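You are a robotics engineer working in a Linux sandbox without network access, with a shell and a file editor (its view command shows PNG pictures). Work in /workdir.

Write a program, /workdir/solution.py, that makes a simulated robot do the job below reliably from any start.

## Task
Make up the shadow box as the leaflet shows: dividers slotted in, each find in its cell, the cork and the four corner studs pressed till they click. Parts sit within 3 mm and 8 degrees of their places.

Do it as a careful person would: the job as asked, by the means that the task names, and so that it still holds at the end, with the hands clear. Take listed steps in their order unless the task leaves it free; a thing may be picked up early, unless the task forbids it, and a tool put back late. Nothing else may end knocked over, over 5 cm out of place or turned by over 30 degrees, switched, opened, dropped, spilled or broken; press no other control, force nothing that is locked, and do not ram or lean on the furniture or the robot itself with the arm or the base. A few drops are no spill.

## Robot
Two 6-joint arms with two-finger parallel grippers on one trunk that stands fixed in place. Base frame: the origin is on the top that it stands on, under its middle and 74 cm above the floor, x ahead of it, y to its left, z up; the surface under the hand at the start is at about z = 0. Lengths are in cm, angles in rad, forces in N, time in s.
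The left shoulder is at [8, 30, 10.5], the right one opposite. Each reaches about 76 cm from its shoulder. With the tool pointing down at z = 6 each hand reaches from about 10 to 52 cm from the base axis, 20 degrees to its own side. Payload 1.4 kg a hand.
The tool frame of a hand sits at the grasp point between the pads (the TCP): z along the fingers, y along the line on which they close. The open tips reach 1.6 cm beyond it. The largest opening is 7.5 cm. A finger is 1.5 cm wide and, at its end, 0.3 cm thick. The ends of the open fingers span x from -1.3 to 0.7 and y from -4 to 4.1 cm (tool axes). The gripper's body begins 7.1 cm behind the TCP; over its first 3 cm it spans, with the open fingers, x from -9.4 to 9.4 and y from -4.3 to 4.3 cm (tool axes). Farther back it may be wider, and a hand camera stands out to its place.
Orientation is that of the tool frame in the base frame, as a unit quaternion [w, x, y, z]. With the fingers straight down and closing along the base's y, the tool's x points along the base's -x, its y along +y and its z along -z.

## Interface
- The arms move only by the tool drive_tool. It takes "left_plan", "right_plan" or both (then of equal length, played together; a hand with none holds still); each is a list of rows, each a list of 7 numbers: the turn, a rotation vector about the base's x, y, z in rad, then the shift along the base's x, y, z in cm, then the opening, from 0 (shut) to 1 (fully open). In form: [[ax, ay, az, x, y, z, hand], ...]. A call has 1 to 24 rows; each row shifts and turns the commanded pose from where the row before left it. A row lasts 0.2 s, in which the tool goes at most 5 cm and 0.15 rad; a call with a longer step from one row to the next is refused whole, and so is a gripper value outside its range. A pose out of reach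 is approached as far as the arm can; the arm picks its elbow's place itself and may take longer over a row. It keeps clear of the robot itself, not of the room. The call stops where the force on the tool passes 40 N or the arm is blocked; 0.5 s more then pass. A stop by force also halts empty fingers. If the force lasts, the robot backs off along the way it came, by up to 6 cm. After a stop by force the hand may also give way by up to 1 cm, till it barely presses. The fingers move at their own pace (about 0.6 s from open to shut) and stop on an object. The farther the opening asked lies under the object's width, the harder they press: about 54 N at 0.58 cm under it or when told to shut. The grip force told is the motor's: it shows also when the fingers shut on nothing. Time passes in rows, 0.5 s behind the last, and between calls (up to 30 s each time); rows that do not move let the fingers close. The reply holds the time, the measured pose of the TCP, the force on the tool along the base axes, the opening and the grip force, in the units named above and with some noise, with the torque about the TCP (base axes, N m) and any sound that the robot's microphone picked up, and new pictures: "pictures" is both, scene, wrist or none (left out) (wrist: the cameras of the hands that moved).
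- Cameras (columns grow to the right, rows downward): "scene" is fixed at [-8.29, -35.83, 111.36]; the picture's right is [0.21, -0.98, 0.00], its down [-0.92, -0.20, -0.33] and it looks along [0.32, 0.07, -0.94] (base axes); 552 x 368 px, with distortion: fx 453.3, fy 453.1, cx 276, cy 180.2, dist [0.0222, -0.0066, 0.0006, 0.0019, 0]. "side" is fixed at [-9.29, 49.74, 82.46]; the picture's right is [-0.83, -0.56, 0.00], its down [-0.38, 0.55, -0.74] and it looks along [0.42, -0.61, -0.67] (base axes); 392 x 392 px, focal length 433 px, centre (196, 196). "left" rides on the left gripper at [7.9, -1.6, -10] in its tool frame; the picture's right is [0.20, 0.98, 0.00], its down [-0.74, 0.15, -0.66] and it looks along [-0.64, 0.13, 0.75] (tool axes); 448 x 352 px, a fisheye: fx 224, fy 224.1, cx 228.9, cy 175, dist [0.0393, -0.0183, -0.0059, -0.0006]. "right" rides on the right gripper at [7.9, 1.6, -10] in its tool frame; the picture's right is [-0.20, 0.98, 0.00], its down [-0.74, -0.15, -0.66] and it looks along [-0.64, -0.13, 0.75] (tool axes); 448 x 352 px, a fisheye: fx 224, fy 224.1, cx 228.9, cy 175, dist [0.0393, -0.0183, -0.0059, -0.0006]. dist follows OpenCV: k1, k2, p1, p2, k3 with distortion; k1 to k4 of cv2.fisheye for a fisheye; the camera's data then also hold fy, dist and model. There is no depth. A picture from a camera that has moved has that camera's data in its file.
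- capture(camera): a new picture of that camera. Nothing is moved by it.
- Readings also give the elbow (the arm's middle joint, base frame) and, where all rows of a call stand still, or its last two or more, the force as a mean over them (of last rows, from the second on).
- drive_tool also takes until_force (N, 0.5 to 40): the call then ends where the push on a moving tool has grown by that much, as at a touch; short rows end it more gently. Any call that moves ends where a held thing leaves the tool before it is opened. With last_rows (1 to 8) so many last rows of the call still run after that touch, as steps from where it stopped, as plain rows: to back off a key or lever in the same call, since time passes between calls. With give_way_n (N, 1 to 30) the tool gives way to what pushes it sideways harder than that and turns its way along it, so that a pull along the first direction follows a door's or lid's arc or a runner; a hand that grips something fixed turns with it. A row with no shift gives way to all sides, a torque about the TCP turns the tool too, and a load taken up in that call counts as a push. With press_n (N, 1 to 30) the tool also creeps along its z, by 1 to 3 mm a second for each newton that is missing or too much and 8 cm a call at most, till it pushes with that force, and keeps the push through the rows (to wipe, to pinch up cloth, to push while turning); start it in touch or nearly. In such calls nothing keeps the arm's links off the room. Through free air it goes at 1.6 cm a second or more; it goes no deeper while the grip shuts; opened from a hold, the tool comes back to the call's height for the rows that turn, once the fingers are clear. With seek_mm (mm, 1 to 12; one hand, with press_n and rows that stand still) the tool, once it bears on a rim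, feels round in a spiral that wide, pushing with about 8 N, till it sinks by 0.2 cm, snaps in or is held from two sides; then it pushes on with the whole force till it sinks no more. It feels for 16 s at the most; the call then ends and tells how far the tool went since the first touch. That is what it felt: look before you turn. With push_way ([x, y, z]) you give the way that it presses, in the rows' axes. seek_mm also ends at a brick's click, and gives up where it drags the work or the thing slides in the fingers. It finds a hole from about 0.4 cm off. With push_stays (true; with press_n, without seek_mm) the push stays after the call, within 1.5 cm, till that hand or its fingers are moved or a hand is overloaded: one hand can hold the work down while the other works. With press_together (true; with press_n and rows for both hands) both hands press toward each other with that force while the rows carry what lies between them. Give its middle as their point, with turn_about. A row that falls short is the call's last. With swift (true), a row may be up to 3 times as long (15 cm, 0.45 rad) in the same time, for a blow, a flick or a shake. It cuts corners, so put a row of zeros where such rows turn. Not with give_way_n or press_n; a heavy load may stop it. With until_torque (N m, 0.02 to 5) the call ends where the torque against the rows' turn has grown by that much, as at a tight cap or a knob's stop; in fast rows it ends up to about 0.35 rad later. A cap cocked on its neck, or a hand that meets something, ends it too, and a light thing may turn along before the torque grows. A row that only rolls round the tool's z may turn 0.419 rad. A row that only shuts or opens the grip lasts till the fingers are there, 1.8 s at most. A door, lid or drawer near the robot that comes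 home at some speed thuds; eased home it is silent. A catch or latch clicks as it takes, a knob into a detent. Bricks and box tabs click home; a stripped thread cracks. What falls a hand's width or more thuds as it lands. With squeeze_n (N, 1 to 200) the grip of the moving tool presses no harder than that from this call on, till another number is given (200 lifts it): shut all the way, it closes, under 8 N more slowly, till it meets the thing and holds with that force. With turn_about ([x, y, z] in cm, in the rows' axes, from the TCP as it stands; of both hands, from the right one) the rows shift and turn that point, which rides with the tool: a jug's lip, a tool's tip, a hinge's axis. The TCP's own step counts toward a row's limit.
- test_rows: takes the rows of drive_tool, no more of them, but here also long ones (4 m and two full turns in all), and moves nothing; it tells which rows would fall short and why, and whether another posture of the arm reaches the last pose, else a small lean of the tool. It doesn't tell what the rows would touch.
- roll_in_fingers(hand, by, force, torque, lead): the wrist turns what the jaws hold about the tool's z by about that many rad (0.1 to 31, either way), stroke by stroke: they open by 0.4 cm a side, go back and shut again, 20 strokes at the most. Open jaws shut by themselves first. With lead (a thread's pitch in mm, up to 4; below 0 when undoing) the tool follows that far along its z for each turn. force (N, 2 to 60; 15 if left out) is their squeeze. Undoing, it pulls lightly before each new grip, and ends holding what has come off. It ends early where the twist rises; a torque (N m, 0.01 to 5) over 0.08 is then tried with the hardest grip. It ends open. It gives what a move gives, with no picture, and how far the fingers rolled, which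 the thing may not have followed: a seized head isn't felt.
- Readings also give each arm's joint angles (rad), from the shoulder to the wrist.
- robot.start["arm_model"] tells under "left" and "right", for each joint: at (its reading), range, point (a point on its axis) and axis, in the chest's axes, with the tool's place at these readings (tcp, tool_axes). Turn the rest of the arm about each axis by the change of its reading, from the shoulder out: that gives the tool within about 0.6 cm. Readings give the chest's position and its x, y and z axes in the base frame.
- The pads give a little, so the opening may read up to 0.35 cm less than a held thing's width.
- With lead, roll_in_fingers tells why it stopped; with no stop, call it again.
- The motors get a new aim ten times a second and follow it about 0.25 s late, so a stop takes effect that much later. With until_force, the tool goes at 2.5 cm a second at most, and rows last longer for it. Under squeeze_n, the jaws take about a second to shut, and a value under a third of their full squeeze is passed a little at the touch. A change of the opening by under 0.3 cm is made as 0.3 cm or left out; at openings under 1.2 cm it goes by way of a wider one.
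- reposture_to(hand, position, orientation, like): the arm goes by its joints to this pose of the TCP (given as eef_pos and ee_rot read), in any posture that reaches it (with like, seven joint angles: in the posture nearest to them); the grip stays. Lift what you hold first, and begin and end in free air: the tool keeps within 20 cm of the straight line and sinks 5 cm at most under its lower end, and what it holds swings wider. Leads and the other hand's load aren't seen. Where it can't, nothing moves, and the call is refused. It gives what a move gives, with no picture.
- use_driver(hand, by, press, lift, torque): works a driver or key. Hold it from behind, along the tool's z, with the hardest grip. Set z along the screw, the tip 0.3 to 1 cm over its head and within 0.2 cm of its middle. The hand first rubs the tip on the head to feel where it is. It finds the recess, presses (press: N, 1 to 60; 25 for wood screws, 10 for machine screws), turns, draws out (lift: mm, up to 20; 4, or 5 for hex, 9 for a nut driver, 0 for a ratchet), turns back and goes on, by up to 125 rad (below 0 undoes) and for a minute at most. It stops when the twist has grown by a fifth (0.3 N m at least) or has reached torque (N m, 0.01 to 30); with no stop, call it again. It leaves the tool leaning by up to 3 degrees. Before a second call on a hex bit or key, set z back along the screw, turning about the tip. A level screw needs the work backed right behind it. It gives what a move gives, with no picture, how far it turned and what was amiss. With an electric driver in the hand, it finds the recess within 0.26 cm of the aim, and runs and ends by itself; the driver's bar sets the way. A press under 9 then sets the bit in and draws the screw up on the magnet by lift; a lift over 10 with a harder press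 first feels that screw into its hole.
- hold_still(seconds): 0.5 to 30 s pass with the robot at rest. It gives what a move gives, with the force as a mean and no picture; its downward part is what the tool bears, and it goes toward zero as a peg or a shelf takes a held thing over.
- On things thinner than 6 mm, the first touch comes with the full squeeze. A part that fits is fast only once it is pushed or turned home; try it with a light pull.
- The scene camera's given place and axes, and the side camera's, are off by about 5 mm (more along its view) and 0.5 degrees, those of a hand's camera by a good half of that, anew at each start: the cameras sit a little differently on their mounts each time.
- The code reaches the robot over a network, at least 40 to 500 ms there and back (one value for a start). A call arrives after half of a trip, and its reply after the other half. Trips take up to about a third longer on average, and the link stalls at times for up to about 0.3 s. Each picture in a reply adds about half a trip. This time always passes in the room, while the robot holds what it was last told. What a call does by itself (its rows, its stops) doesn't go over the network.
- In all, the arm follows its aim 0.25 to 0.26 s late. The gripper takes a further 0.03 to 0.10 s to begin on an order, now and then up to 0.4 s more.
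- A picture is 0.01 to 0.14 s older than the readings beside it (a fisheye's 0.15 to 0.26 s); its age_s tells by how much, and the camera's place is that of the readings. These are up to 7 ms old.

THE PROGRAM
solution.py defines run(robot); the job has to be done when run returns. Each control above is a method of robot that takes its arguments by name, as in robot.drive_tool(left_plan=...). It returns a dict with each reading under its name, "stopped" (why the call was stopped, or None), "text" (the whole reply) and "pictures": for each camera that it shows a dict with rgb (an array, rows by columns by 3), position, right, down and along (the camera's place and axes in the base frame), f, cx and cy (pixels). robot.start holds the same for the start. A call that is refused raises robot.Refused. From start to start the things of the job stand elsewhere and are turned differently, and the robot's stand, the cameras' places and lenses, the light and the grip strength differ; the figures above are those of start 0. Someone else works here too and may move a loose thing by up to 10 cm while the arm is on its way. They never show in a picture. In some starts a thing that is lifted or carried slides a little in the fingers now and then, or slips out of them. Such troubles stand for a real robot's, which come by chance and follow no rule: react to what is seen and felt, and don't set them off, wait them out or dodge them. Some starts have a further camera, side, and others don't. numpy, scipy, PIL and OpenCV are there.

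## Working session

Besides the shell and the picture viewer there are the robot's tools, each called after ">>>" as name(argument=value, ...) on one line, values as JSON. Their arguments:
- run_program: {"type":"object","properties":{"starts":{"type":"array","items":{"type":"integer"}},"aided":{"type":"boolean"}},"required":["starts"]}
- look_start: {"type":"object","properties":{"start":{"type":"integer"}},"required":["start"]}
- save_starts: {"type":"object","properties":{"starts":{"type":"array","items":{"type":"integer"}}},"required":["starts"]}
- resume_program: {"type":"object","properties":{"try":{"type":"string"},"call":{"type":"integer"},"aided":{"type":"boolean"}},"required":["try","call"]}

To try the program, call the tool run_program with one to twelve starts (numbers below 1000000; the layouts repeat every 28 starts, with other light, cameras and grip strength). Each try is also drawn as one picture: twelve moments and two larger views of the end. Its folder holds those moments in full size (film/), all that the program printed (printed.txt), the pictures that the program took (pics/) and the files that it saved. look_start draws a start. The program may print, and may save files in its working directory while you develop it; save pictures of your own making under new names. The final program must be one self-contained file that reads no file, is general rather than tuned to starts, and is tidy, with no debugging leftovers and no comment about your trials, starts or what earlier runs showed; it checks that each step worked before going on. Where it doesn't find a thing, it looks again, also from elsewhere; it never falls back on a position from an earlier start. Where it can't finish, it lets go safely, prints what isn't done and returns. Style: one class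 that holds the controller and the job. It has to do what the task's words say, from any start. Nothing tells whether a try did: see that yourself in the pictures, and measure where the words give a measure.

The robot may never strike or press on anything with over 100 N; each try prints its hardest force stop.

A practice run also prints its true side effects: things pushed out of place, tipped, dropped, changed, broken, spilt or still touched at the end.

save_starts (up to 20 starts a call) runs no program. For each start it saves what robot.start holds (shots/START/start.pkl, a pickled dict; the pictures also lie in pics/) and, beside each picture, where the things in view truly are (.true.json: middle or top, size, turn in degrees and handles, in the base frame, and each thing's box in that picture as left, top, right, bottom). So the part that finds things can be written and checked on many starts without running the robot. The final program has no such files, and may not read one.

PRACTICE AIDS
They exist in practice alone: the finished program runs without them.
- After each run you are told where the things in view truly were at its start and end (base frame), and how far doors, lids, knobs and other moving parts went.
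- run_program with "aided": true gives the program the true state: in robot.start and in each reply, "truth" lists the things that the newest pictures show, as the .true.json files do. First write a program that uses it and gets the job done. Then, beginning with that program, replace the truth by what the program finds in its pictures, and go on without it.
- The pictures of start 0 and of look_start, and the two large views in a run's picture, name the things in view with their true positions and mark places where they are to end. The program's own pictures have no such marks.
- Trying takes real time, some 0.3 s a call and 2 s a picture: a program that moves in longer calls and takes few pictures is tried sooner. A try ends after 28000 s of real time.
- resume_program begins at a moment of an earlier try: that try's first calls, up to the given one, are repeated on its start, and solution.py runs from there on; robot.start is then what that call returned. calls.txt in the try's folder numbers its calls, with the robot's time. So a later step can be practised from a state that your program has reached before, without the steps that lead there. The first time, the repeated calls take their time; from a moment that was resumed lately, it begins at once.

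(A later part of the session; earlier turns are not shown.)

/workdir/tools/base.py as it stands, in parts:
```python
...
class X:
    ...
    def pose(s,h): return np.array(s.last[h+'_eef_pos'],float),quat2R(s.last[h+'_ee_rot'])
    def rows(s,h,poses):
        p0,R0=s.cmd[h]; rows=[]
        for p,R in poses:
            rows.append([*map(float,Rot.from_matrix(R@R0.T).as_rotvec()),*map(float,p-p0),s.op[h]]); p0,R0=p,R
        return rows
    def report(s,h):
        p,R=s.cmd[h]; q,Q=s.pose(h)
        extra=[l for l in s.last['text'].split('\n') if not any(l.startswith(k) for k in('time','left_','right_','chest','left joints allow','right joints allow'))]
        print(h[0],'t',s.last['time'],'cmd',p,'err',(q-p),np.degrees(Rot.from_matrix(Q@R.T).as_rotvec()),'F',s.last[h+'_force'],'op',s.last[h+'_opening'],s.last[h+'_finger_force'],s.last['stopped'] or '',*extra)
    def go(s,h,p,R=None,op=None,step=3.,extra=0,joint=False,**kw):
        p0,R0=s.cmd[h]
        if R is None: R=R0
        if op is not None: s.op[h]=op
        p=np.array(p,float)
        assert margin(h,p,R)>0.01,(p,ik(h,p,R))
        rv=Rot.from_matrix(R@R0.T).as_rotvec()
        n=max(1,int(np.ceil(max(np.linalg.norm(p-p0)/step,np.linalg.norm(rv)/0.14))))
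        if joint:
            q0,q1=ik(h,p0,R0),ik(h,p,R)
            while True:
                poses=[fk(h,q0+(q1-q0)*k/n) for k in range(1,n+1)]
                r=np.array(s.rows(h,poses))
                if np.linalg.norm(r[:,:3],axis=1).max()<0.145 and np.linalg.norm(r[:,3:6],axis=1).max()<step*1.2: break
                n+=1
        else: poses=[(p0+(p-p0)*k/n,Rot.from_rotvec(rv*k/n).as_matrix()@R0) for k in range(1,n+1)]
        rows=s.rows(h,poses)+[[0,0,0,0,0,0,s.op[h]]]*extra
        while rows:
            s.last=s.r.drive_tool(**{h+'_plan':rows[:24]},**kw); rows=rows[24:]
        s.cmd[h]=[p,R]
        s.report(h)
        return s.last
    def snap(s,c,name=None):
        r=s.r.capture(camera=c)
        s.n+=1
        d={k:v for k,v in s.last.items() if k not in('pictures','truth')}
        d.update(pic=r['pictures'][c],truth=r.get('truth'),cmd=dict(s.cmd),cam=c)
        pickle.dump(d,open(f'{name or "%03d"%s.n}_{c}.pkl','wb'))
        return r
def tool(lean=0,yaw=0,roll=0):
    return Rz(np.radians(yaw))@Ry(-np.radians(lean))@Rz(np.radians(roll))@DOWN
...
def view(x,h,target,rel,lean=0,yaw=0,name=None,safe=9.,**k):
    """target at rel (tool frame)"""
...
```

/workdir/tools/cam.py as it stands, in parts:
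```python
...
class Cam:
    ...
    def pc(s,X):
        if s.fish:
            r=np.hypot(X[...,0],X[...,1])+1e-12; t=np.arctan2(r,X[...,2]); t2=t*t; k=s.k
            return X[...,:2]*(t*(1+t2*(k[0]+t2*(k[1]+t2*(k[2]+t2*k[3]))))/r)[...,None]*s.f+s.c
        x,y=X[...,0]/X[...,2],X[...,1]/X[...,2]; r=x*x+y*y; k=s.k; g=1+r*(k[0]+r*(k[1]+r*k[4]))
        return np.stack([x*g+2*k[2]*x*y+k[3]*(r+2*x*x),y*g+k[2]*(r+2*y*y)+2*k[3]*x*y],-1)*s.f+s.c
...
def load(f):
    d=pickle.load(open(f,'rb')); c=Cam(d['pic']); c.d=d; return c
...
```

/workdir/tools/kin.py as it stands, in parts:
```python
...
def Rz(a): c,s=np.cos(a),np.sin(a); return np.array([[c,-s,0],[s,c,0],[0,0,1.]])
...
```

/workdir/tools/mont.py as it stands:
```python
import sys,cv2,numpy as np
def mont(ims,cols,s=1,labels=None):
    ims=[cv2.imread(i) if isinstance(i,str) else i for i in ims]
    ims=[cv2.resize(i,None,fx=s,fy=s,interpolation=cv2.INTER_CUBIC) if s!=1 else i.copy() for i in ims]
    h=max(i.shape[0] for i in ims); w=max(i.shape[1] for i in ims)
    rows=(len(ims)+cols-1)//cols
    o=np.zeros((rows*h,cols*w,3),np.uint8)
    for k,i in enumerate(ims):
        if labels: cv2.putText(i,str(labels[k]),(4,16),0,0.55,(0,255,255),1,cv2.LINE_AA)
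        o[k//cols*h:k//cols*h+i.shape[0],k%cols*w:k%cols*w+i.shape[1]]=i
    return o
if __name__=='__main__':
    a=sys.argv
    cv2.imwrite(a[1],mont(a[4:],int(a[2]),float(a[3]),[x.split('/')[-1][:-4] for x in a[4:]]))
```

View /workdir/v/a.png

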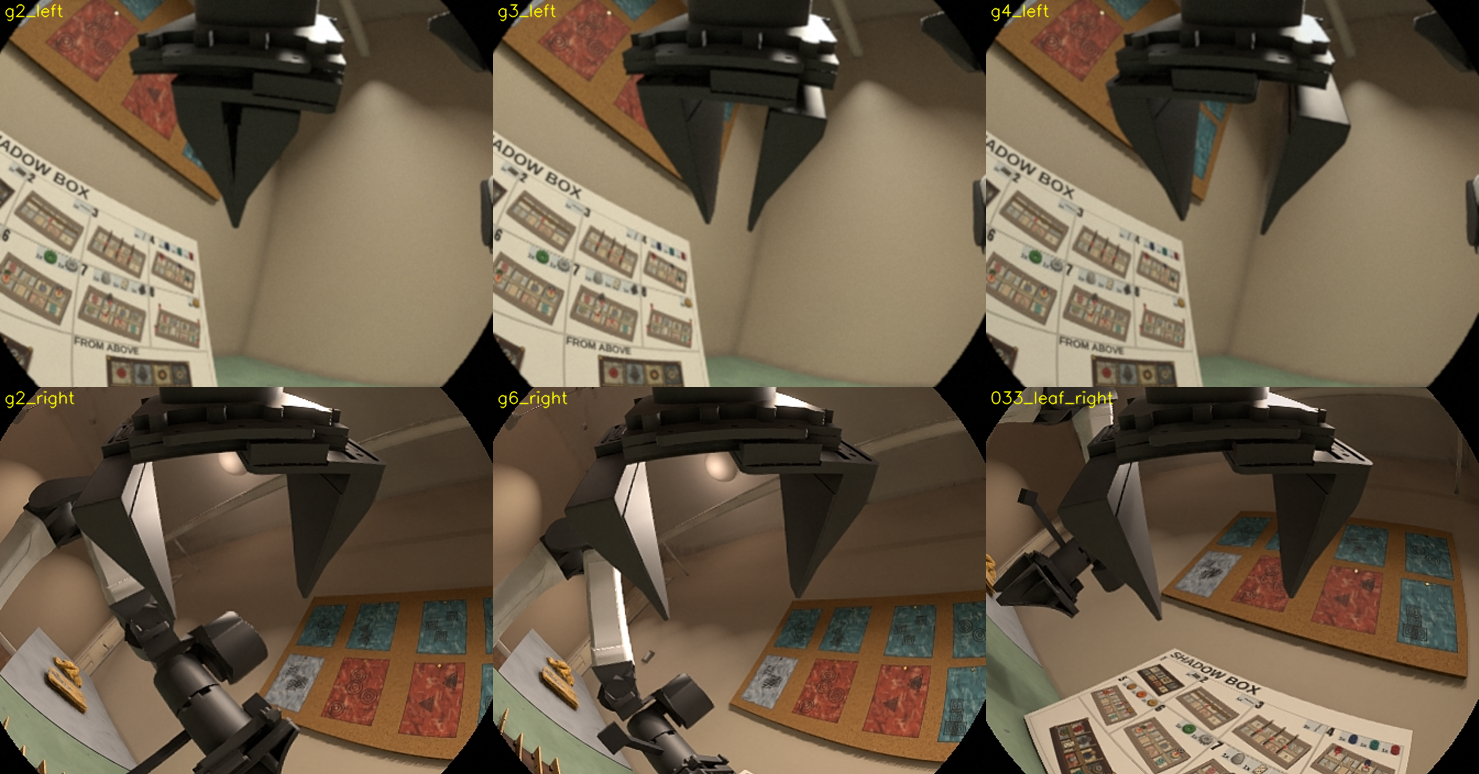

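```bash
cd /workdir; python3 - <<'E'
s=open('tools/base.py').read()
s=s.replace("""rows=rows[24:]
        s.cmd[h]=[p,R]
        s.report(h)
""","""rows=rows[24:]
            bad='out of reach' in s.last['text'] or s.last['stopped']
            if bad: break
        s.cmd[h]=[p,R]
        s.report(h)
        if bad: s.cmd[h]=list(s.pose(h))
""")
open('tools/base.py','w').write(s)
E
cat > solution.py <<'E'
import sys; sys.path.insert(0,'/workdir/tools')
from base import *
def run(robot):
    t0=time.time(); print('begin',t0)
    x=X(robot)
    T={t['name']:np.array(t['centre']) for t in robot.start['truth']}
    y0=T['long divider'][1]-28.3
    h='right'
    B=T['shadow box']*[1,1,0]
    x.go(h,[35,-30,12],tool(0))
    if y0<-10:
        for tg,l,y in (([0,-6,3.5],0,0),([0,6,3.5],0,0),([0,-6,3.5],0,90),([0,3,3.5],0,90),([0,0,3.5],-15,45),([3,0,3.5],20,30),([-3,3,3.5],25,100),([0,-8,3.5],20,-45),([0,0,3.5],0,130),([3,-6,3.5],0,-60),([3,6,3.5],20,0),([0,8,3.5],20,-30)):
            view(x,h,B+tg,[2,0,3],l,y,'box')
        for tg,l,y in (([22,8,3],20,0),([22,2,3],25,0),([27,8,3],30,10),([27,5,3],0,90)):
            view(x,h,tg,[2,0,3],l,y,'rack')
    x.go(h,[42,y0-12,16],tool(40,10),joint=True)
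    view(x,h,[53.5,y0-9,6.5],[5,0,3],60,10,'leaf')
    view(x,h,[53.5,y0-9,6.5],[7,0,1.2],82,10,'leaf')
    x.go(h,[42,y0-12,18],tool(50,10),joint=True)
    if y0>-10:
        x.go('right',[33,-18,27],tool(70,30),joint=True)
        x.go('left',[35,15,20],tool(50,-40),joint=True,op=0.3)
        x.go('left',[38,0,20],tool(80,-60),joint=True,op=0.3)
        x.go('right',[34,-4.5,27],tool(80,30),joint=True,extra=2); x.snap('right','g1')
        x.go('right',[33,-12,27],tool(80,30),joint=True,extra=2)
        R=tool(80,-60)
        x.go('left',[38,-3,18],R@Rz(1.5),op=0.3,extra=4); x.snap('right','g6')
        x.go('right',[35,-7,27],tool(80,30),joint=True,extra=2); x.snap('right','g7')
        for o in (0,.2,.5,1):
            x.go('right',[35,-7,27],op=o,extra=3); x.snap('right','o%d'%(o*10))
    print('real',time.time()-t0)
E
```

```text
(no output)
```

>>> run_program(starts=[11,0], aided=true)

```text
start 11: the program ran to its end; ended at 37 s after 25 calls; force stops 0; side effects: none; picture: runs/008_start11/film.png
truly, at the start (base frame, cm): shadow box middle [27.0, -0.9, 2.1], turned -94.0 degrees; red spool middle [29.3, -45.9, 1.4], turned -128.0 degrees; teal spool middle [16.1, -21.4, 1.4], turned 142.0 degrees; tiny bottle middle [40.6, -30.3, 1.6], turned 152.0 degrees; large cog middle [24.5, -29.1, 0.4], turned -19.0 degrees; small cog middle [13.4, -7.4, 0.4], turned -55.0 degrees; large disc bead middle [45.2, 2.1, 0.4], turned -117.0 degrees; small disc bead middle [18.9, -44.5, 0.4], turned 126.0 degrees; domino middle [5.4, -7.1, 0.5], turned 117.0 degrees; resin mask middle [31.9, -37.1, 0.5], turned -49.0 degrees; thimble middle [16.5, -36.9, 1.1], turned -19.0 degrees; long divider middle [21.5, 28.3, 1.8], turned -90.0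 degrees; short divider middle [26.0, 28.3, 1.8], turned -90.0 degrees; short divider middle [30.5, 28.3, 1.8], turned -90.0 degrees; short divider middle [35.0, 28.3, 1.8], turned -90.0 degrees; cork middle [16.8, -28.3, 0.7], turned 85.0 degrees
truly, at the end (base frame, cm): shadow box middle [27.0, -0.9, 2.1], turned -94.0 degrees; red spool middle [29.3, -45.9, 1.4], turned -128.0 degrees; teal spool middle [16.1, -21.4, 1.4], turned 142.0 degrees; tiny bottle middle [40.6, -30.3, 1.6], turned 152.0 degrees; large cog middle [24.5, -29.1, 0.4], turned -19.0 degrees; small cog middle [13.4, -7.4, 0.4], turned -55.0 degrees; large disc bead middle [45.2, 2.1, 0.4], turned -117.0 degrees; small disc bead middle [18.9, -44.5, 0.4], turned 126.0 degrees; domino middle [5.4, -7.1, 0.5], turned 117.0 degrees; resin mask middle [31.9, -37.1, 0.5], turned -49.0 degrees; thimble middle [16.5, -36.9, 1.1], turned -19.0 degrees; long divider middle [21.5, 28.3, 1.8], turned -90.0 degrees; short divider middle [26.0, 28.3, 1.8], turned -90.0 degrees; short divider middle [30.5, 28.3, 1.8], turned -90.0 degrees; short divider middle [35.0, 28.3, 1.8], turned -90.0 degrees; cork middle [16.8, -28.3, 0.7], turned 85.0 degrees
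begin 1798363834.8406632
r t 1.1 cmd [ 35. -30.  12.] err [0.12 0.08 0.05] [0.11 0.34 0.  ] F [4.5, 0.5, 0.6] op 7.51 0.1 
r t 3.4 cmd [ 42. -12.  16.] err [-0.03  0.01 -0.05] [-0.24  0.31  0.3 ] F [0.7, -0.2, 0.2] op 7.51 0.0 
r t 5.4 cmd [53.4  -9.02 12.33] err [-0.1   0.18  0.44] [ 0.56 -0.34  0.11] F [-0.4, 0.0, 0.1] op 7.51 0.1 
r t 7.6 cmd [53.29 -9.04 13.6 ] err [-0.02  0.02 -0.19] [-0.05  0.38  0.17] F [-0.3, -0.7, -0.3] op 7.51 0.1 
r t 10.1 cmd [ 42. -12.  18.] err [-0.01 -0.31 -0.29] [-0.64  0.31 -0.28] F [-2.1, -1.1, -2.1] op 7.51 0.0 
r t 11.9 cmd [ 33. -18.  27.] err [ 0.03  0.19 -0.02] [ 0.08  0.17 -0.06] F [-0.1, 0.9, 1.0] op 7.51 0.1 
l t 14.3 cmd [35. 15. 20.] err [ 0.21  0.09 -0.13] [0.19 0.18 0.47] F [1.3, 0.5, 0.7] op 2.28 0.2 
l t 16.3 cmd [38.  0. 20.] err [0.14 0.09 0.28] [-0.02 -0.18  0.56] F [1.4, 0.1, 1.1] op 2.28 0.0 
r t 18.5 cmd [34.  -4.5 27. ] err [-0.15 -0.05  0.27] [0.07 0.1  0.19] F [1.4, 0.5, 1.2] op 7.51 0.1 
r t 20.8 cmd [ 33. -12.  27.] err [-0.06  0.18  0.27] [ 0.36 -0.08  0.08] F [0.8, 1.7, 1.3] op 7.51 0.2 
l t 24.6 cmd [38. -3. 18.] err [0.1  0.08 0.19] [-0.09  0.58 -0.25] F [1.2, 0.5, -0.1] op 2.28 0.1 
r t 26.7 cmd [35. -7. 27.] err [-0.19 -0.01 -0.21] [-0.25  0.35  0.29] F [-0.6, -2.1, -2.4] op 7.51 0.1 
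r t 29.2 cmd [35. -7. 27.] err [-0.11  0.15 -0.12] [-0.22  0.19  0.13] F [-0.7, -0.8, 0.3] op 0.0 44.8 
r t 31.5 cmd [35. -7. 27.] err [-0.1   0.14  0.  ] [-0.13  0.22  0.2 ] F [-0.5, -0.7, -0.9] op 1.5 0.0 
r t 33.8 cmd [35. -7. 27.] err [-0.09  0.12  0.  ] [-0.13  0.22  0.2 ] F [0.4, 0.3, -1.2] op 3.71 0.1 
r t 36.0 cmd [35. -7. 27.] err [-0.11  0.16  0.  ] [-0.13  0.22  0.2 ] F [0.1, -0.2, -0.4] op 7.51 0.1 
real 46.818992137908936

start 0: the program ran to its end; ended at 82 s after 69 calls; force stops 0; side effects: none; picture: runs/008_start0/film.png
truly, at the start (base frame, cm): shadow box middle [27.9, -19.5, 2.1], turned -88.0 degrees; red spool middle [29.3, -36.9, 1.4], turned -178.0 degrees; teal spool middle [18.2, -36.5, 1.4], turned -89.0 degrees; tiny bottle middle [38.9, -15.5, 1.6], turned -158.0 degrees; large cog middle [48.0, -55.4, 0.4], turned -138.0 degrees; small cog middle [17.4, -43.7, 0.4], turned -81.0 degrees; large disc bead middle [31.9, -42.1, 0.4], turned 51.0 degrees; small disc bead middle [12.6, -66.0, 0.4], turned -165.0 degrees; domino middle [46.0, -65.8, 0.5], turned 180.0 degrees; resin mask middle [35.3, -63.5, 0.5], turned 118.0 degrees; thimble middle [23.2, -42.4, 1.1], turned -77.0 degrees; long divider middle [23.1, 8.6, 1.8], turned -89.0 degrees; short divider middle [26.0, 8.3, 1.8], turned -90.0 degrees; short divider middle [30.5, 8.3, 1.8], turned -90.0 degrees; short divider middle [35.0, 8.3, 1.8], turned -90.0 degrees; cork middle [50.2, -39.0, 0.7], turned 82.0 degrees
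truly, at the end (base frame, cm): shadow box middle [27.9, -19.5, 2.1], turned -88.0 degrees; red spool middle [29.3, -36.9, 1.4], turned -178.0 degrees; teal spool middle [18.2, -36.5, 1.4], turned -89.0 degrees; tiny bottle middle [38.9, -15.5, 1.6], turned -158.0 degrees; large cog middle [48.0, -55.4, 0.4], turned -138.0 degrees; small cog middle [17.4, -43.7, 0.4], turned -81.0 degrees; large disc bead middle [31.9, -42.1, 0.4], turned 51.0 degrees; small disc bead middle [12.6, -66.0, 0.4], turned -165.0 degrees; domino middle [46.0, -65.8, 0.5], turned 180.0 degrees; resin mask middle [35.3, -63.5, 0.5], turned 118.0 degrees; thimble middle [23.2, -42.4, 1.1], turned -77.0 degrees; long divider middle [23.1, 8.6, 1.8], turned -89.0 degrees; short divider middle [26.0, 8.3, 1.8], turned -90.0 degrees; short divider middle [30.5, 8.3, 1.8], turned -90.0 degrees; short divider middle [35.0, 8.3, 1.8], turned -90.0 degrees; cork middle [50.2, -39.0, 0.7], turned 82.0 degrees
05] [-0.04  0.16  0.77] F [-0.7, 0.4, 0.6] op 7.49 0.0 
r t 49.5 cmd [ 31.9  -27.23   6.5 ] err [ 0.08 -0.03  0.25] [-0.06 -0.1   0.41] F [0.3, 0.7, 0.2] op 7.49 0.0 
r t 50.4 cmd [ 31.9  -27.23   9.  ] err [-0.14 -0.07 -0.33] [-0.11  0.73  0.25] F [-1.1, 0.1, -2.3] op 7.49 0.1 
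r t 52.7 cmd [ 31.75 -13.5    9.  ] err [-0.02 -0.07 -0.06] [ 0.06  0.55 -0.34] F [2.0, 1.4, 1.1] op 7.49 0.2 
r t 53.9 cmd [ 31.75 -13.5    7.  ] err [-0.04 -0.03  0.27] [ 0.36 -0.04 -0.05] F [0.5, 0.4, 1.2] op 7.49 0.1 
r t 54.9 cmd [ 31.75 -13.5    9.  ] err [-0.1  -0.07 -0.31] [-0.11  0.66 -0.02] F [-1.2, -1.3, -1.8] op 7.49 0.1 
r t 56.3 cmd [ 28.64 -11.93   9.  ] err [-0.07 -0.13 -0.09] [0.19 0.28 0.01] F [-0.7, -2.2, -0.5] op 7.49 0.0 
r t 57.5 cmd [ 28.64 -11.93   7.  ] err [0.02 0.02 0.22] [ 0.43  0.22 -0.06] F [0.4, -0.5, 0.0] op 7.49 0.0 
r t 58.5 cmd [ 28.64 -11.93   9.  ] err [-0.1  -0.04 -0.32] [-0.18  0.73  0.03] F [-0.5, -0.6, -0.7] op 7.49 0.1 
r t 60.3 cmd [22.85  8.    9.  ] err [ 0.24 -0.16  0.05] [ 0.51 -0.15 -0.26] F [-1.9, -2.8, -1.1] op 7.49 0.0 
r t 61.5 cmd [22.85  8.    6.5 ] err [0.19 0.02 0.33] [ 0.6  -0.15 -0.13] F [-0.7, 0.0, 0.5] op 7.49 0.1 
r t 62.5 cmd [22.85  8.    9.  ] err [ 0.12 -0.15 -0.25] [ 0.02 -0.04 -0.11] F [-0.4, -1.2, -2.3] op 7.49 0.1 
r t 63.5 cmd [22.54  2.    9.  ] err [-0.08  0.34 -0.14] [0.11 0.29 0.02] F [1.9, 3.8, 0.9] op 7.49 0.0 
r t 64.7 cmd [22.54  2.    6.56] err [-0.12  0.22  0.32] [0.58 0.04 0.01] F [0.2, -0.1, 0.4] op 7.49 0.1 
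r t 65.7 cmd [22.54  2.    9.  ] err [-0.17 -0.03 -0.56] [-0.22  0.51 -0.05] F [0.4, -0.5, -1.5] op 7.49 0.0 
r t 66.7 cmd [27.23  8.04  9.  ] err [-0.3  -0.21 -0.11] [-0.21  0.43 -0.06] F [-0.3, 0.4, 0.6] op 7.49 0.1 
r t 67.9 cmd [27.23  8.04  6.6 ] err [-0.19  0.11  0.27] [0.47 0.02 0.22] F [-0.2, -0.3, 1.5] op 7.49 0.0 
r t 69.1 cmd [27.23  8.04  9.  ] err [-0.26  0.01 -0.47] [-0.4   0.41  0.24] F [-1.5, -4.4, -1.7] op 7.49 0.0 
r t 72.4 cmd [27.  7.  6.] err [-0.02  0.08  0.21] [ 0.16 -0.16  0.  ] F [-0.7, -2.1, -0.2] op 7.49 0.1 
r t 76.1 cmd [ 42.  -31.7  16. ] err [ 0.1   0.   -0.08] [-0.35  0.41  0.27] F [1.1, -0.1, 0.2] op 7.49 0.1 
r t 78.0 cmd [ 53.4  -28.72  12.33] err [ 0.24 -0.41  1.11] [-0.61 -2.04 -0.38] F [-0.9, -0.8, 1.4] op 7.49 0.1 
r t 79.8 cmd [ 53.29 -28.74  13.6 ] err [ 0.05 -0.04 -0.36] [-0.27  0.69 -0.15] F [1.1, -0.6, -0.8] op 7.49 0.0 
r t 81.8 cmd [ 42.  -31.7  18. ] err [ 0.02  0.02 -0.19] [-0.06  0.36  0.11] F [-0.1, 0.7, -2.3] op 7.49 0.2 
real 103.46490097045898
```

```bash
cd /workdir; head -1 runs/008_start0/printed.txt; python3 - <<'E'
import sys,glob; sys.path.insert(0,'tools')
from mont import *
from cam import *
f=['g1_right','g6_right','g7_right']
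a=mont([load(f'runs/008_start11/{x}.pkl').rgb[::-1,::-1,::-1].copy() for x in f],3,1.2,f)
f=glob.glob('runs/008_start11/*leaf*pkl')+glob.glob('runs/008_start0/*leaf*pkl')
b=mont([load(x).rgb[::-1,::-1,::-1][170:,:].copy() for x in sorted(f)],2,1.8)
cv2.imwrite('v/a.png',np.vstack([a[:,:1612],b[:,:1612]]))
E
```

```text
begin 1798363833.581692
```

View /workdir/v/a.png

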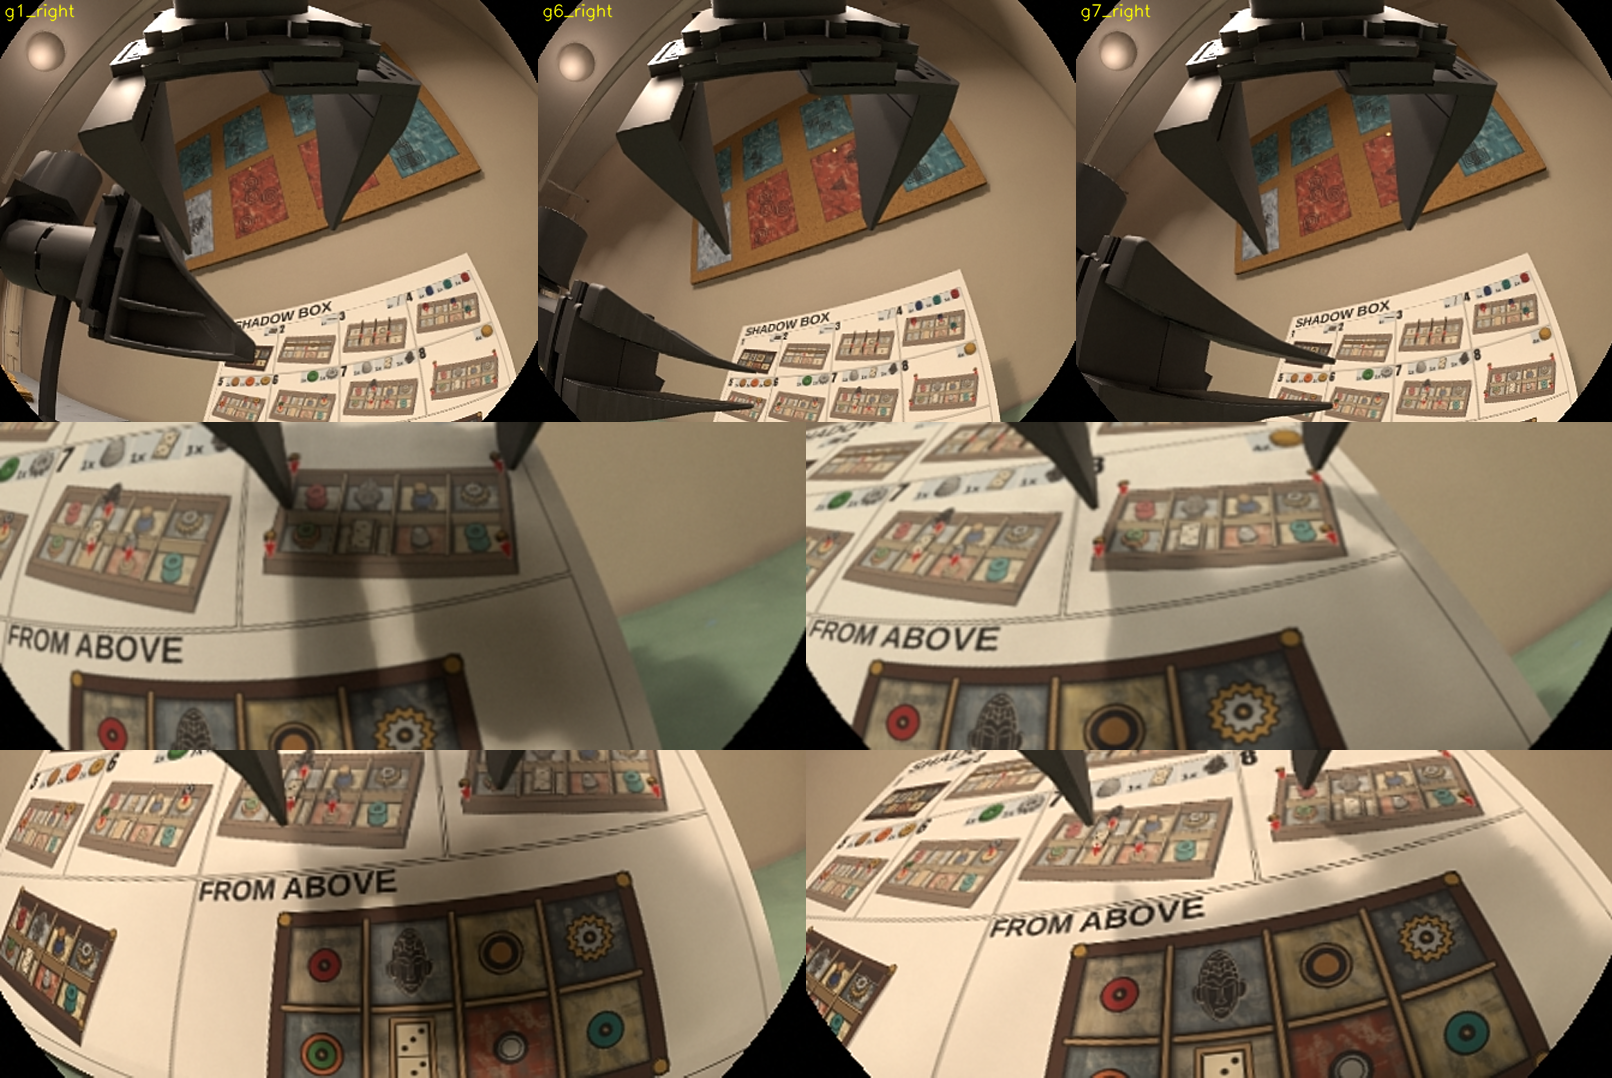

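```bash
cd /workdir; cat > tools/boxcal.py <<'E'
import sys,glob; sys.path.insert(0,'/workdir/tools')
from cam import *
from kin import *
from scipy.optimize import least_squares
np.set_printoptions(precision=3,suppress=True,linewidth=170)
PAR=dict(X=12.9,Y=7.2,H=3.5,xi=11.8,yi=6.1,F=0.6,cx=2.7,cy=2.7,px=6.0,py=3.15,slot=0.25,xs=12.2,ys=6.5,Hl=3.4)
def seg(a,b,n,kind):
    a,b=np.array(a,float),np.array(b,float); t=(np.arange(n)+.5)/n
    return np.c_[a+(b-a)*t[:,None],np.tile((b-a)/np.linalg.norm(b-a),(n,1)),np.full(n,kind)]
def rect(x,y,a,b,z,kind,n=(8,8),m=0.):
    return np.vstack([seg([x-a+m,y-b,z],[x+a-m,y-b,z],n[0],kind),seg([x+a,y-b+m,z],[x+a,y+b-m,z],n[1],kind),seg([x+a-m,y+b,z],[x-a+m,y+b,z],n[0],kind),seg([x-a,y+b-m,z],[x-a,y-b+m,z],n[1],kind)])
def profiles(im,uv,nr,w,step=.5):
    s=np.arange(-w-1,w+1.01,step); t=np.stack([-nr[:,1],nr[:,0]],1)
    acc=0
    for k in (-1,0,1):
        g=(uv[:,None]+nr[:,None]*s[:,None]+t[:,None]*k).astype(np.float32)
        acc=acc+cv2.remap(im,g[...,0],g[...,1],cv2.INTER_CUBIC,borderMode=cv2.BORDER_REPLICATE)
    return s,acc/3
def green(im):
    im=im+8; return (im[...,1]-im[...,0])/(im[...,1]+im[...,0])
def overlay(c,R,p,P,s=3,ok=None):
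    im=cv2.resize(c.rgb[...,::-1],None,fx=s,fy=s,interpolation=cv2.INTER_CUBIC)
    uv=c.pc((P-p)@R)
    for i,u in enumerate(uv):
        if ok is None or ok[i]: cv2.circle(im,tuple(int(v) for v in ((u+.5)*s-.5)*8),8,(255,255,0),-1,cv2.LINE_AA,3)
    return im
def boxcam(c,B):
    Rb=Rz(np.radians(B[2])); return Rb.T@c.R,Rb.T@(c.p-[B[0],B[1],0])
if __name__=='__main__':
    from mont import mont
    f=sorted(glob.glob('runs/008_start0/*box*pkl'))
    P=PAR; E=np.vstack([rect(0,0,P['X'],P['Y'],P['H'],0,(40,24)),rect(0,0,P['xi'],P['yi'],P['H'],0,(40,24))])
    cv2.imwrite('v/a.png',mont([overlay(c:=load(x),*boxcam(c,[27.9,-19.5,-88]),E[:,:3],1)[::-1,::-1].copy() for x in f],4,1))
E
python3 tools/boxcal.py
```

```text
(no output)
```

View /workdir/v/a.png

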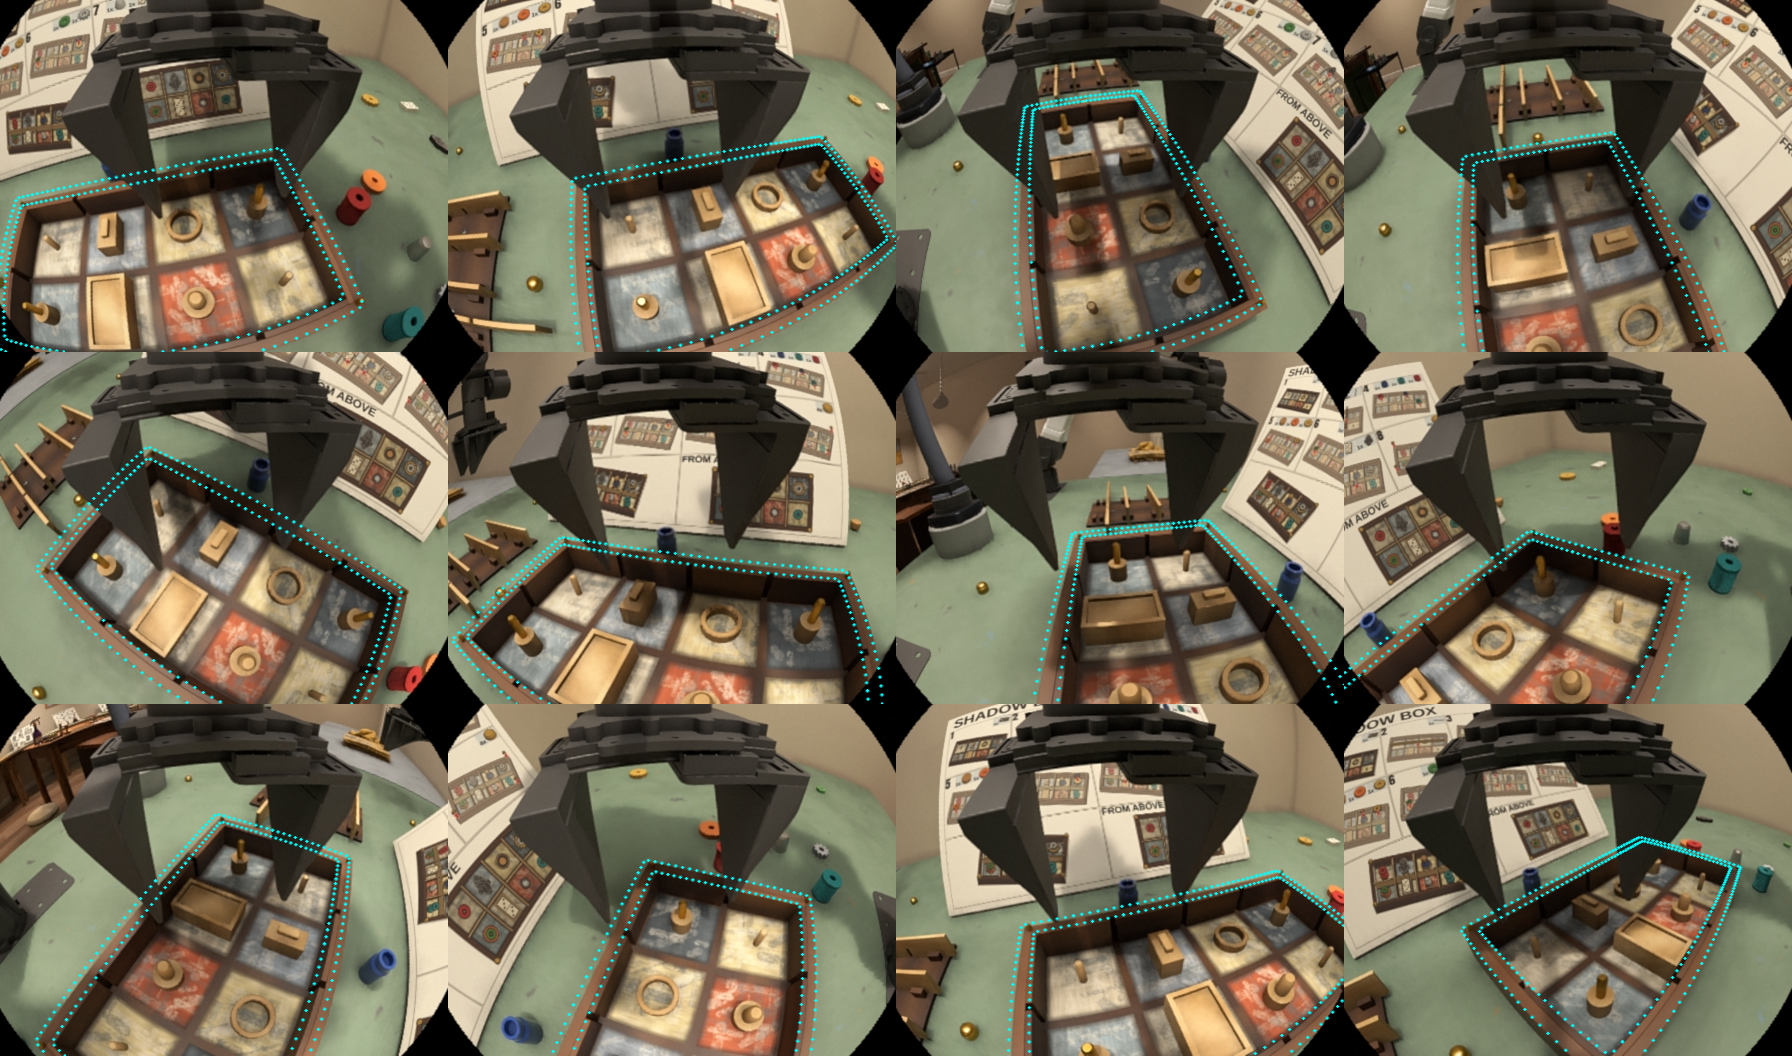

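```bash
cd /workdir; cat > tools/boxcal2.py <<'E'
import sys,glob; sys.path.insert(0,'/workdir/tools')
from boxcal import *
from mont import mont
from scipy.ndimage import gaussian_filter1d
P0=dict(H=3.5,xi=11.8,yi=6.1,F=0.5,cx=2.65,cy=2.7,px=6.0,py=3.1,slot=0.25,xs=12.2,ys=6.5,Hl=3.5,X=12.9,Y=7.2)
FIX=dict(pegr=.25,pegh=2.1,postr=.8,posth=1.8,pinr=.27,pinh=3.4,ringR=1.4,ringr=1.08,ringh=1.1,tbR=1.05,tbh=1.5,tpr=.55,tph=2.7,
  blx=.7,bly=1.25,blh=1.9,tgx=.25,tgy=.75,tgh=2.25,trx=1.45,try_=2.55,trh=2.1,tix=1.2,tiy=2.3,kx=12.55,ky=6.85,kr=.15,kh=4.1,fy=3.1,fx=6.0)
def circ(x,y,r,z,kind,n=16):
    a=np.arange(n)*2*np.pi/n; return np.c_[x+r*np.cos(a),y+r*np.sin(a),np.full(n,z),-np.sin(a),np.cos(a),0*a,np.full(n,kind)]
def limbs(x,y,r,z0,z1,eye,kind,n=4):
    d=eye[:2]-[x,y]; L=np.linalg.norm(d); a=np.arctan2(d[1],d[0]); b=np.arccos(min(1,r/L))
    return np.vstack([seg([x+r*np.cos(t),y+r*np.sin(t),z0],[x+r*np.cos(t),y+r*np.sin(t),z1],n,kind) for t in(a+b,a-b)])
def cub(x,y,a,b,z0,z1,kind,n=(3,5),bottom=True):
    return np.vstack([rect(x,y,a,b,z1,kind,n,.1)]+([rect(x,y,a,b,z0,kind,n,.1)] if bottom else [])+[seg([x+i*a,y+j*b,z0],[x+i*a,y+j*b,z1],2,kind) for i in(-1,1) for j in(-1,1)]*bottom)
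def model(P,eye,fix):
    g=type('g',(),P); E=[]
    for (a,b,n,ax,sg) in (([-g.X,-g.Y],[g.X,-g.Y],40,1,-1),([g.X,-g.Y],[g.X,g.Y],22,0,1),([g.X,g.Y],[-g.X,g.Y],40,1,1),([-g.X,g.Y],[-g.X,-g.Y],22,0,-1)):
        out=eye[ax]*sg>(12.9,7.2)[ax]
        E.append(seg([*a,0 if out else g.H],[*b,0 if out else g.H],n,1))
        if out: E.append(seg([*a,g.H],[*b,g.H],n,0))
    for i in range(4):
        x=(i-1.5)*g.px
        for j in(-1,1):
            E.append(rect(x,j*g.py,g.cx,g.cy,g.F,2,(8,8),.3))
            E.append(seg([x-2.4,j*g.yi,g.Hl],[x+2.4,j*g.yi,g.Hl],7,0))
    for i in(-1,1):
        for j in(-1,1): E.append(seg([i*g.xi,j*.6,g.Hl],[i*g.xi,j*5.7,g.Hl],7,0))
    if fix:
        for x in(-6,0,6):
            for j in(-1,1):
                for k in(-1,1): E.append(seg([x*g.px/6+k*g.slot,j*g.yi,1],[x*g.px/6+k*g.slot,j*g.yi,3.3],3,0))
        for i in(-1,1):
            for k in(-1,1): E.append(seg([i*g.xi,k*g.slot,1],[i*g.xi,k*g.slot,3.3],3,0))
        c=lambda i,j:((i-1.5)*g.fx,j*g.fy)
        for p in(c(0,1),c(3,-1)): E+= [limbs(*p,g.pegr,g.F+.1,g.pegh-.3,eye,0),circ(*p,g.pegr,g.F,0,8),circ(*p,g.pegr*.6,g.pegh,0,8)]
        for p in(c(0,-1),c(3,1)): E+= [limbs(*p,g.postr,g.F+.1,g.posth,eye,0),circ(*p,g.postr,g.F,0),circ(*p,g.postr,g.posth,0),limbs(*p,g.pinr,g.posth+.1,g.pinh-.3,eye,0),circ(*p,g.pinr*.7,g.pinh,0,8)]
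        p=c(2,1); E+=[circ(*p,g.ringR,g.F,0,24),circ(*p,g.ringR,g.ringh,0,24),circ(*p,g.ringr,g.ringh,0,24)]
        p=c(2,-1); E+=[circ(*p,g.tbR,g.F,0,20),circ(*p,g.tbR,g.tbh,0,20),limbs(*p,g.tbR,g.F,g.tbh,eye,0,3),limbs(*p,g.tpr,g.tbh,g.tph-.4,eye,0,3),circ(*p,g.tpr,g.tbh,0,12),circ(*p,g.tpr*.7,g.tph,0,8)]
        p=c(1,1); E+=[cub(*p,g.blx,g.bly,g.F,g.blh,0),rect(*p,g.tgx,g.tgy,g.tgh,0,(1,4),.1)]
        p=c(1,-1); E+=[cub(*p,g.trx,g.try_,g.F,g.trh,0,(5,8)),rect(*p,g.tix,g.tiy,g.trh,0,(5,8),.1)]
        for i in(-1,1):
            for j in(-1,1): E.append(limbs(i*g.kx,j*g.ky,g.kr,g.H+.1,g.kh-.1,eye,0,2))
    return np.vstack(E)
def hmap(P):
    g=type('g',(),P); y,x=np.mgrid[-8:8:.05,-14:14:.05]+.025; H=np.zeros_like(x); e=.03
    H[(abs(x)<g.X-e)&(abs(y)<g.Y-e)]=g.H; H[(abs(x)<g.xi+e)&(abs(y)<g.yi+e)]=g.F
    c=lambda i,j:((i-1.5)*g.fx,j*g.fy)
    def cyl(p,r,h): H[np.hypot(x-p[0],y-p[1])<r-e]=h
    def cb(p,a,b,h): H[(abs(x-p[0])<a-e)&(abs(y-p[1])<b-e)]=h
    for p in(c(0,1),c(3,-1)): cyl(p,g.pegr,g.pegh-.1)
    for p in(c(0,-1),c(3,1)): cyl(p,g.postr,g.posth); cyl(p,g.pinr,g.pinh-.1)
    cyl(c(2,1),g.ringR,g.ringh); cyl(c(2,1),g.ringr+2*e,g.F); cyl(c(2,-1),g.tbR,g.tbh); cyl(c(2,-1),g.tpr,g.tph-.2)
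    cb(c(1,1),g.blx,g.bly,g.blh); cb(c(1,1),g.tgx,g.tgy,g.tgh); cb(c(1,-1),g.trx,g.try_,g.trh)
    return H
def visible(H,X,eye):
    d=eye-X; d/=np.linalg.norm(d,axis=1)[:,None]
    Q=X[:,None]+d[:,None]*np.arange(.12,8,.08)[:,None]
    i=np.clip(((Q[...,1]+8)/.05).astype(int),0,H.shape[0]-1); j=np.clip(((Q[...,0]+14)/.05).astype(int),0,H.shape[1]-1)
    return ~(H[i,j]>Q[...,2]+.02).any(1)
def gmask(hand):
    m=np.zeros((352,448),np.uint8); yy,xx=np.mgrid[:352,:448]; m[np.hypot(xx-228.9,yy-175)>236]=1
    poly=np.array([[166,145],[80,270],[110,352],[350,352],[392,232],[284,125],[300,275],[186,262],[174,160]])
    if hand=='left': poly=poly*[-1,1]+[457,0]
    cv2.fillPoly(m,[poly],1); return cv2.dilate(m,np.ones((15,15),np.uint8))>0
def measure(c,R,p,E,H,w):
    uv=c.pc((E[:,:3]-p)@R); t=c.pc((E[:,:3]+.02*E[:,3:6]-p)@R)-uv; L=np.linalg.norm(t,axis=1); t/=L[:,None]+1e-9
    nr=np.stack([t[:,1],-t[:,0]],1)
    ok=(uv>3).all(1)&(uv<[444,348]).all(1)&visible(H,E[:,:3],p)&(L>.08)
    ok[ok]=~gmask(c.d['cam'])[uv[ok,1].astype(int),uv[ok,0].astype(int)]
    s,pr=profiles(c.rgb.astype(np.float32),uv,nr,w+1)
    d=gaussian_filter1d(pr,1.0 if w<4 else 2,axis=1,order=1)*2
    G=np.linalg.norm(d,axis=2)/(pr.mean(2)+40)
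    k=E[:,6]
    G[k==1]=np.maximum(0,-gaussian_filter1d(green(pr[k==1]),1.5,axis=1,order=1)*2)*3 if w>2 else G[k==1]
    G[k==2]*=(d[k==2].sum(2)>0)
    pk=(G[:,1:-1]>=G[:,:-2])&(G[:,1:-1]>G[:,2:])&(abs(s[1:-1])<=w)
    sc=pk*G[:,1:-1]**.7*np.exp(-.5*(s[1:-1]/w)**2); i=sc.argmax(1)+1; n=np.arange(len(i))
    a,b,cc=G[n,i-1],G[n,i],G[n,i+1]; off=s[i]+.25*(a-cc)/(a-2*b+cc-1e-9)
    ok&=(sc.max(1)>0)&(b>.04)
    return ok,uv+nr*off[:,None],nr,np.minimum(1,b/.15)
def posefit(c,R,p,P,fix,ws):
    H=hmap(P)
    for w in ws:
        E=model(P,p,fix); ok,tg,nr,wt=measure(c,R,p,E,H,w)
        def res(v): return (((c.pc((E[ok,:3]-p-v[3:])@Rot.from_rotvec(v[:3]).as_matrix()@R)-tg[ok])*nr[ok]).sum(1))*wt[ok]
        r=least_squares(res,np.zeros(6),loss='cauchy',f_scale=max(.3,w/5),x_scale=[.01]*3+[.1]*3)
        R=Rot.from_rotvec(r.x[:3]).as_matrix()@R; p=p+r.x[3:]
    return R,p,np.median(abs(r.fun)),ok.sum()
def bundle(cs,P,free,fix,w):
    H=hmap(P); M=[]
    for c in cs:
        E=model(P,c.bp,fix); M.append(measure(c,c.bR,c.bp,E,H,w))
    def one(c,m,E,v): ok,tg,nr,wt=m; return ((c.pc((E[ok,:3]-c.bp-v[3:])@Rot.from_rotvec(v[:3]).as_matrix()@c.bR)-tg[ok])*nr[ok]).sum(1)*wt[ok]
    nf=len(free); N=nf+6*len(cs); Js=[];rs=[]
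    for k,(c,m) in enumerate(zip(cs,M)):
        E=model(P,c.bp,fix); r=one(c,m,E,np.zeros(6)); J=np.zeros((len(r),N))
        for i,f in enumerate(free): J[:,i]=(one(c,m,model({**P,f:P[f]+1e-4},c.bp,fix),np.zeros(6))-r)/1e-4
        for i in range(6): J[:,nf+6*k+i]=(one(c,m,E,np.eye(6)[i]*1e-5)-r)/1e-5
        Js.append(J);rs.append(r)
    J=np.vstack(Js);r=np.concatenate(rs);x=np.zeros(N)
    for _ in range(8):
        W=1/(1+((r+J@x)/max(.3,w/5))**2); A=J.T@(J*W[:,None])+np.eye(N); x=-np.linalg.solve(A,J.T@(W*r))
    for i,f in enumerate(free): P[f]+=x[i]
    for k,c in enumerate(cs): v=x[nf+6*k:nf+6*k+6]; c.bR=Rot.from_rotvec(v[:3]).as_matrix()@c.bR; c.bp=c.bp+v[3:]
    return np.median(abs(r+J@x))
if __name__=='__main__':
    P={**P0,**FIX}; cs=[]
    for fs,B in ((sorted(glob.glob('runs/008_start0/*box*pkl')),[27.9,-19.5,-88]),([f'runs/006_start11/{i:03d}_right.pkl' for i in (10,11,12,13,14,15)]+sorted(glob.glob('runs/007_start11/*box_left*pkl')),[27,-.9,-94])):
        for f in fs:
            c=load(f); c.B=B; c.f_=f; R,p=boxcam(c,B); c.bR,c.bp,e,n=posefit(c,R,p,P,False,(20,14,10,6,4,3,2)); print(f,round(e,2),n)
            if e<.5: cs.append(c)
    for w in (3,3,2,2,2): print(bundle(cs,P,[k for k in P0 if k not in('X','slot','xs','ys')],False,w))
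    print({k:round(float(P[k]),3) for k in P0})
    pickle.dump((P,cs),open('v/cal1.pkl','wb'))
    cv2.imwrite('v/a.png',mont([overlay(c,c.bR,c.bp,(E:=model(P,c.bp,True))[:,:3],3,visible(hmap(P),E[:,:3],c.bp))[::-1,::-1][400:].copy() for c in (cs[5],cs[17])],1,1))
E
python3 tools/boxcal2.py
```

```text
runs/008_start0/001_box_right.pkl 0.46 250
runs/008_start0/002_box_right.pkl 0.46 307
runs/008_start0/003_box_right.pkl 0.48 273
runs/008_start0/004_box_right.pkl 0.29 182
runs/008_start0/005_box_right.pkl 0.27 271
runs/008_start0/006_box_right.pkl 0.32 232
runs/008_start0/007_box_right.pkl 0.3 196
runs/008_start0/008_box_right.pkl 0.28 183
runs/008_start0/009_box_right.pkl 0.34 238
runs/008_start0/010_box_right.pkl 0.29 206
runs/008_start0/011_box_right.pkl 0.51 243
runs/008_start0/012_box_right.pkl 0.4 301
runs/006_start11/010_right.pkl 0.48 167
runs/006_start11/011_right.pkl 0.29 119
runs/006_start11/012_right.pkl 0.3 362
runs/006_start11/013_right.pkl 0.41 317
runs/006_start11/014_right.pkl 0.36 332
runs/006_start11/015_right.pkl 0.31 330
runs/007_start11/034_box_left.pkl 0.51 262
runs/007_start11/035_box_left.pkl 0.48 275
runs/007_start11/036_box_left.pkl 0.34 227
runs/007_start11/037_box_left.pkl 0.59 251
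runs/007_start11/038_box_left.pkl 0.51 235
runs/007_start11/039_box_left.pkl 0.3 140
runs/007_start11/040_box_left.pkl 0.37 261
runs/007_start11/041_box_left.pkl 0.28 161
0.35400176758097357
0.36945623610335376
0.2832854088169021
0.24629014689940817
0.24577933327760162
{'H': 3.046, 'xi': 11.804, 'yi': 6.093, 'F': 0.505, 'cx': 2.646, 'cy': 2.737, 'px': 6.085, 'py': 3.059, 'slot': 0.25, 'xs': 12.2, 'ys': 6.5, 'Hl': 3.021, 'X': 12.9, 'Y': 7.183}
```

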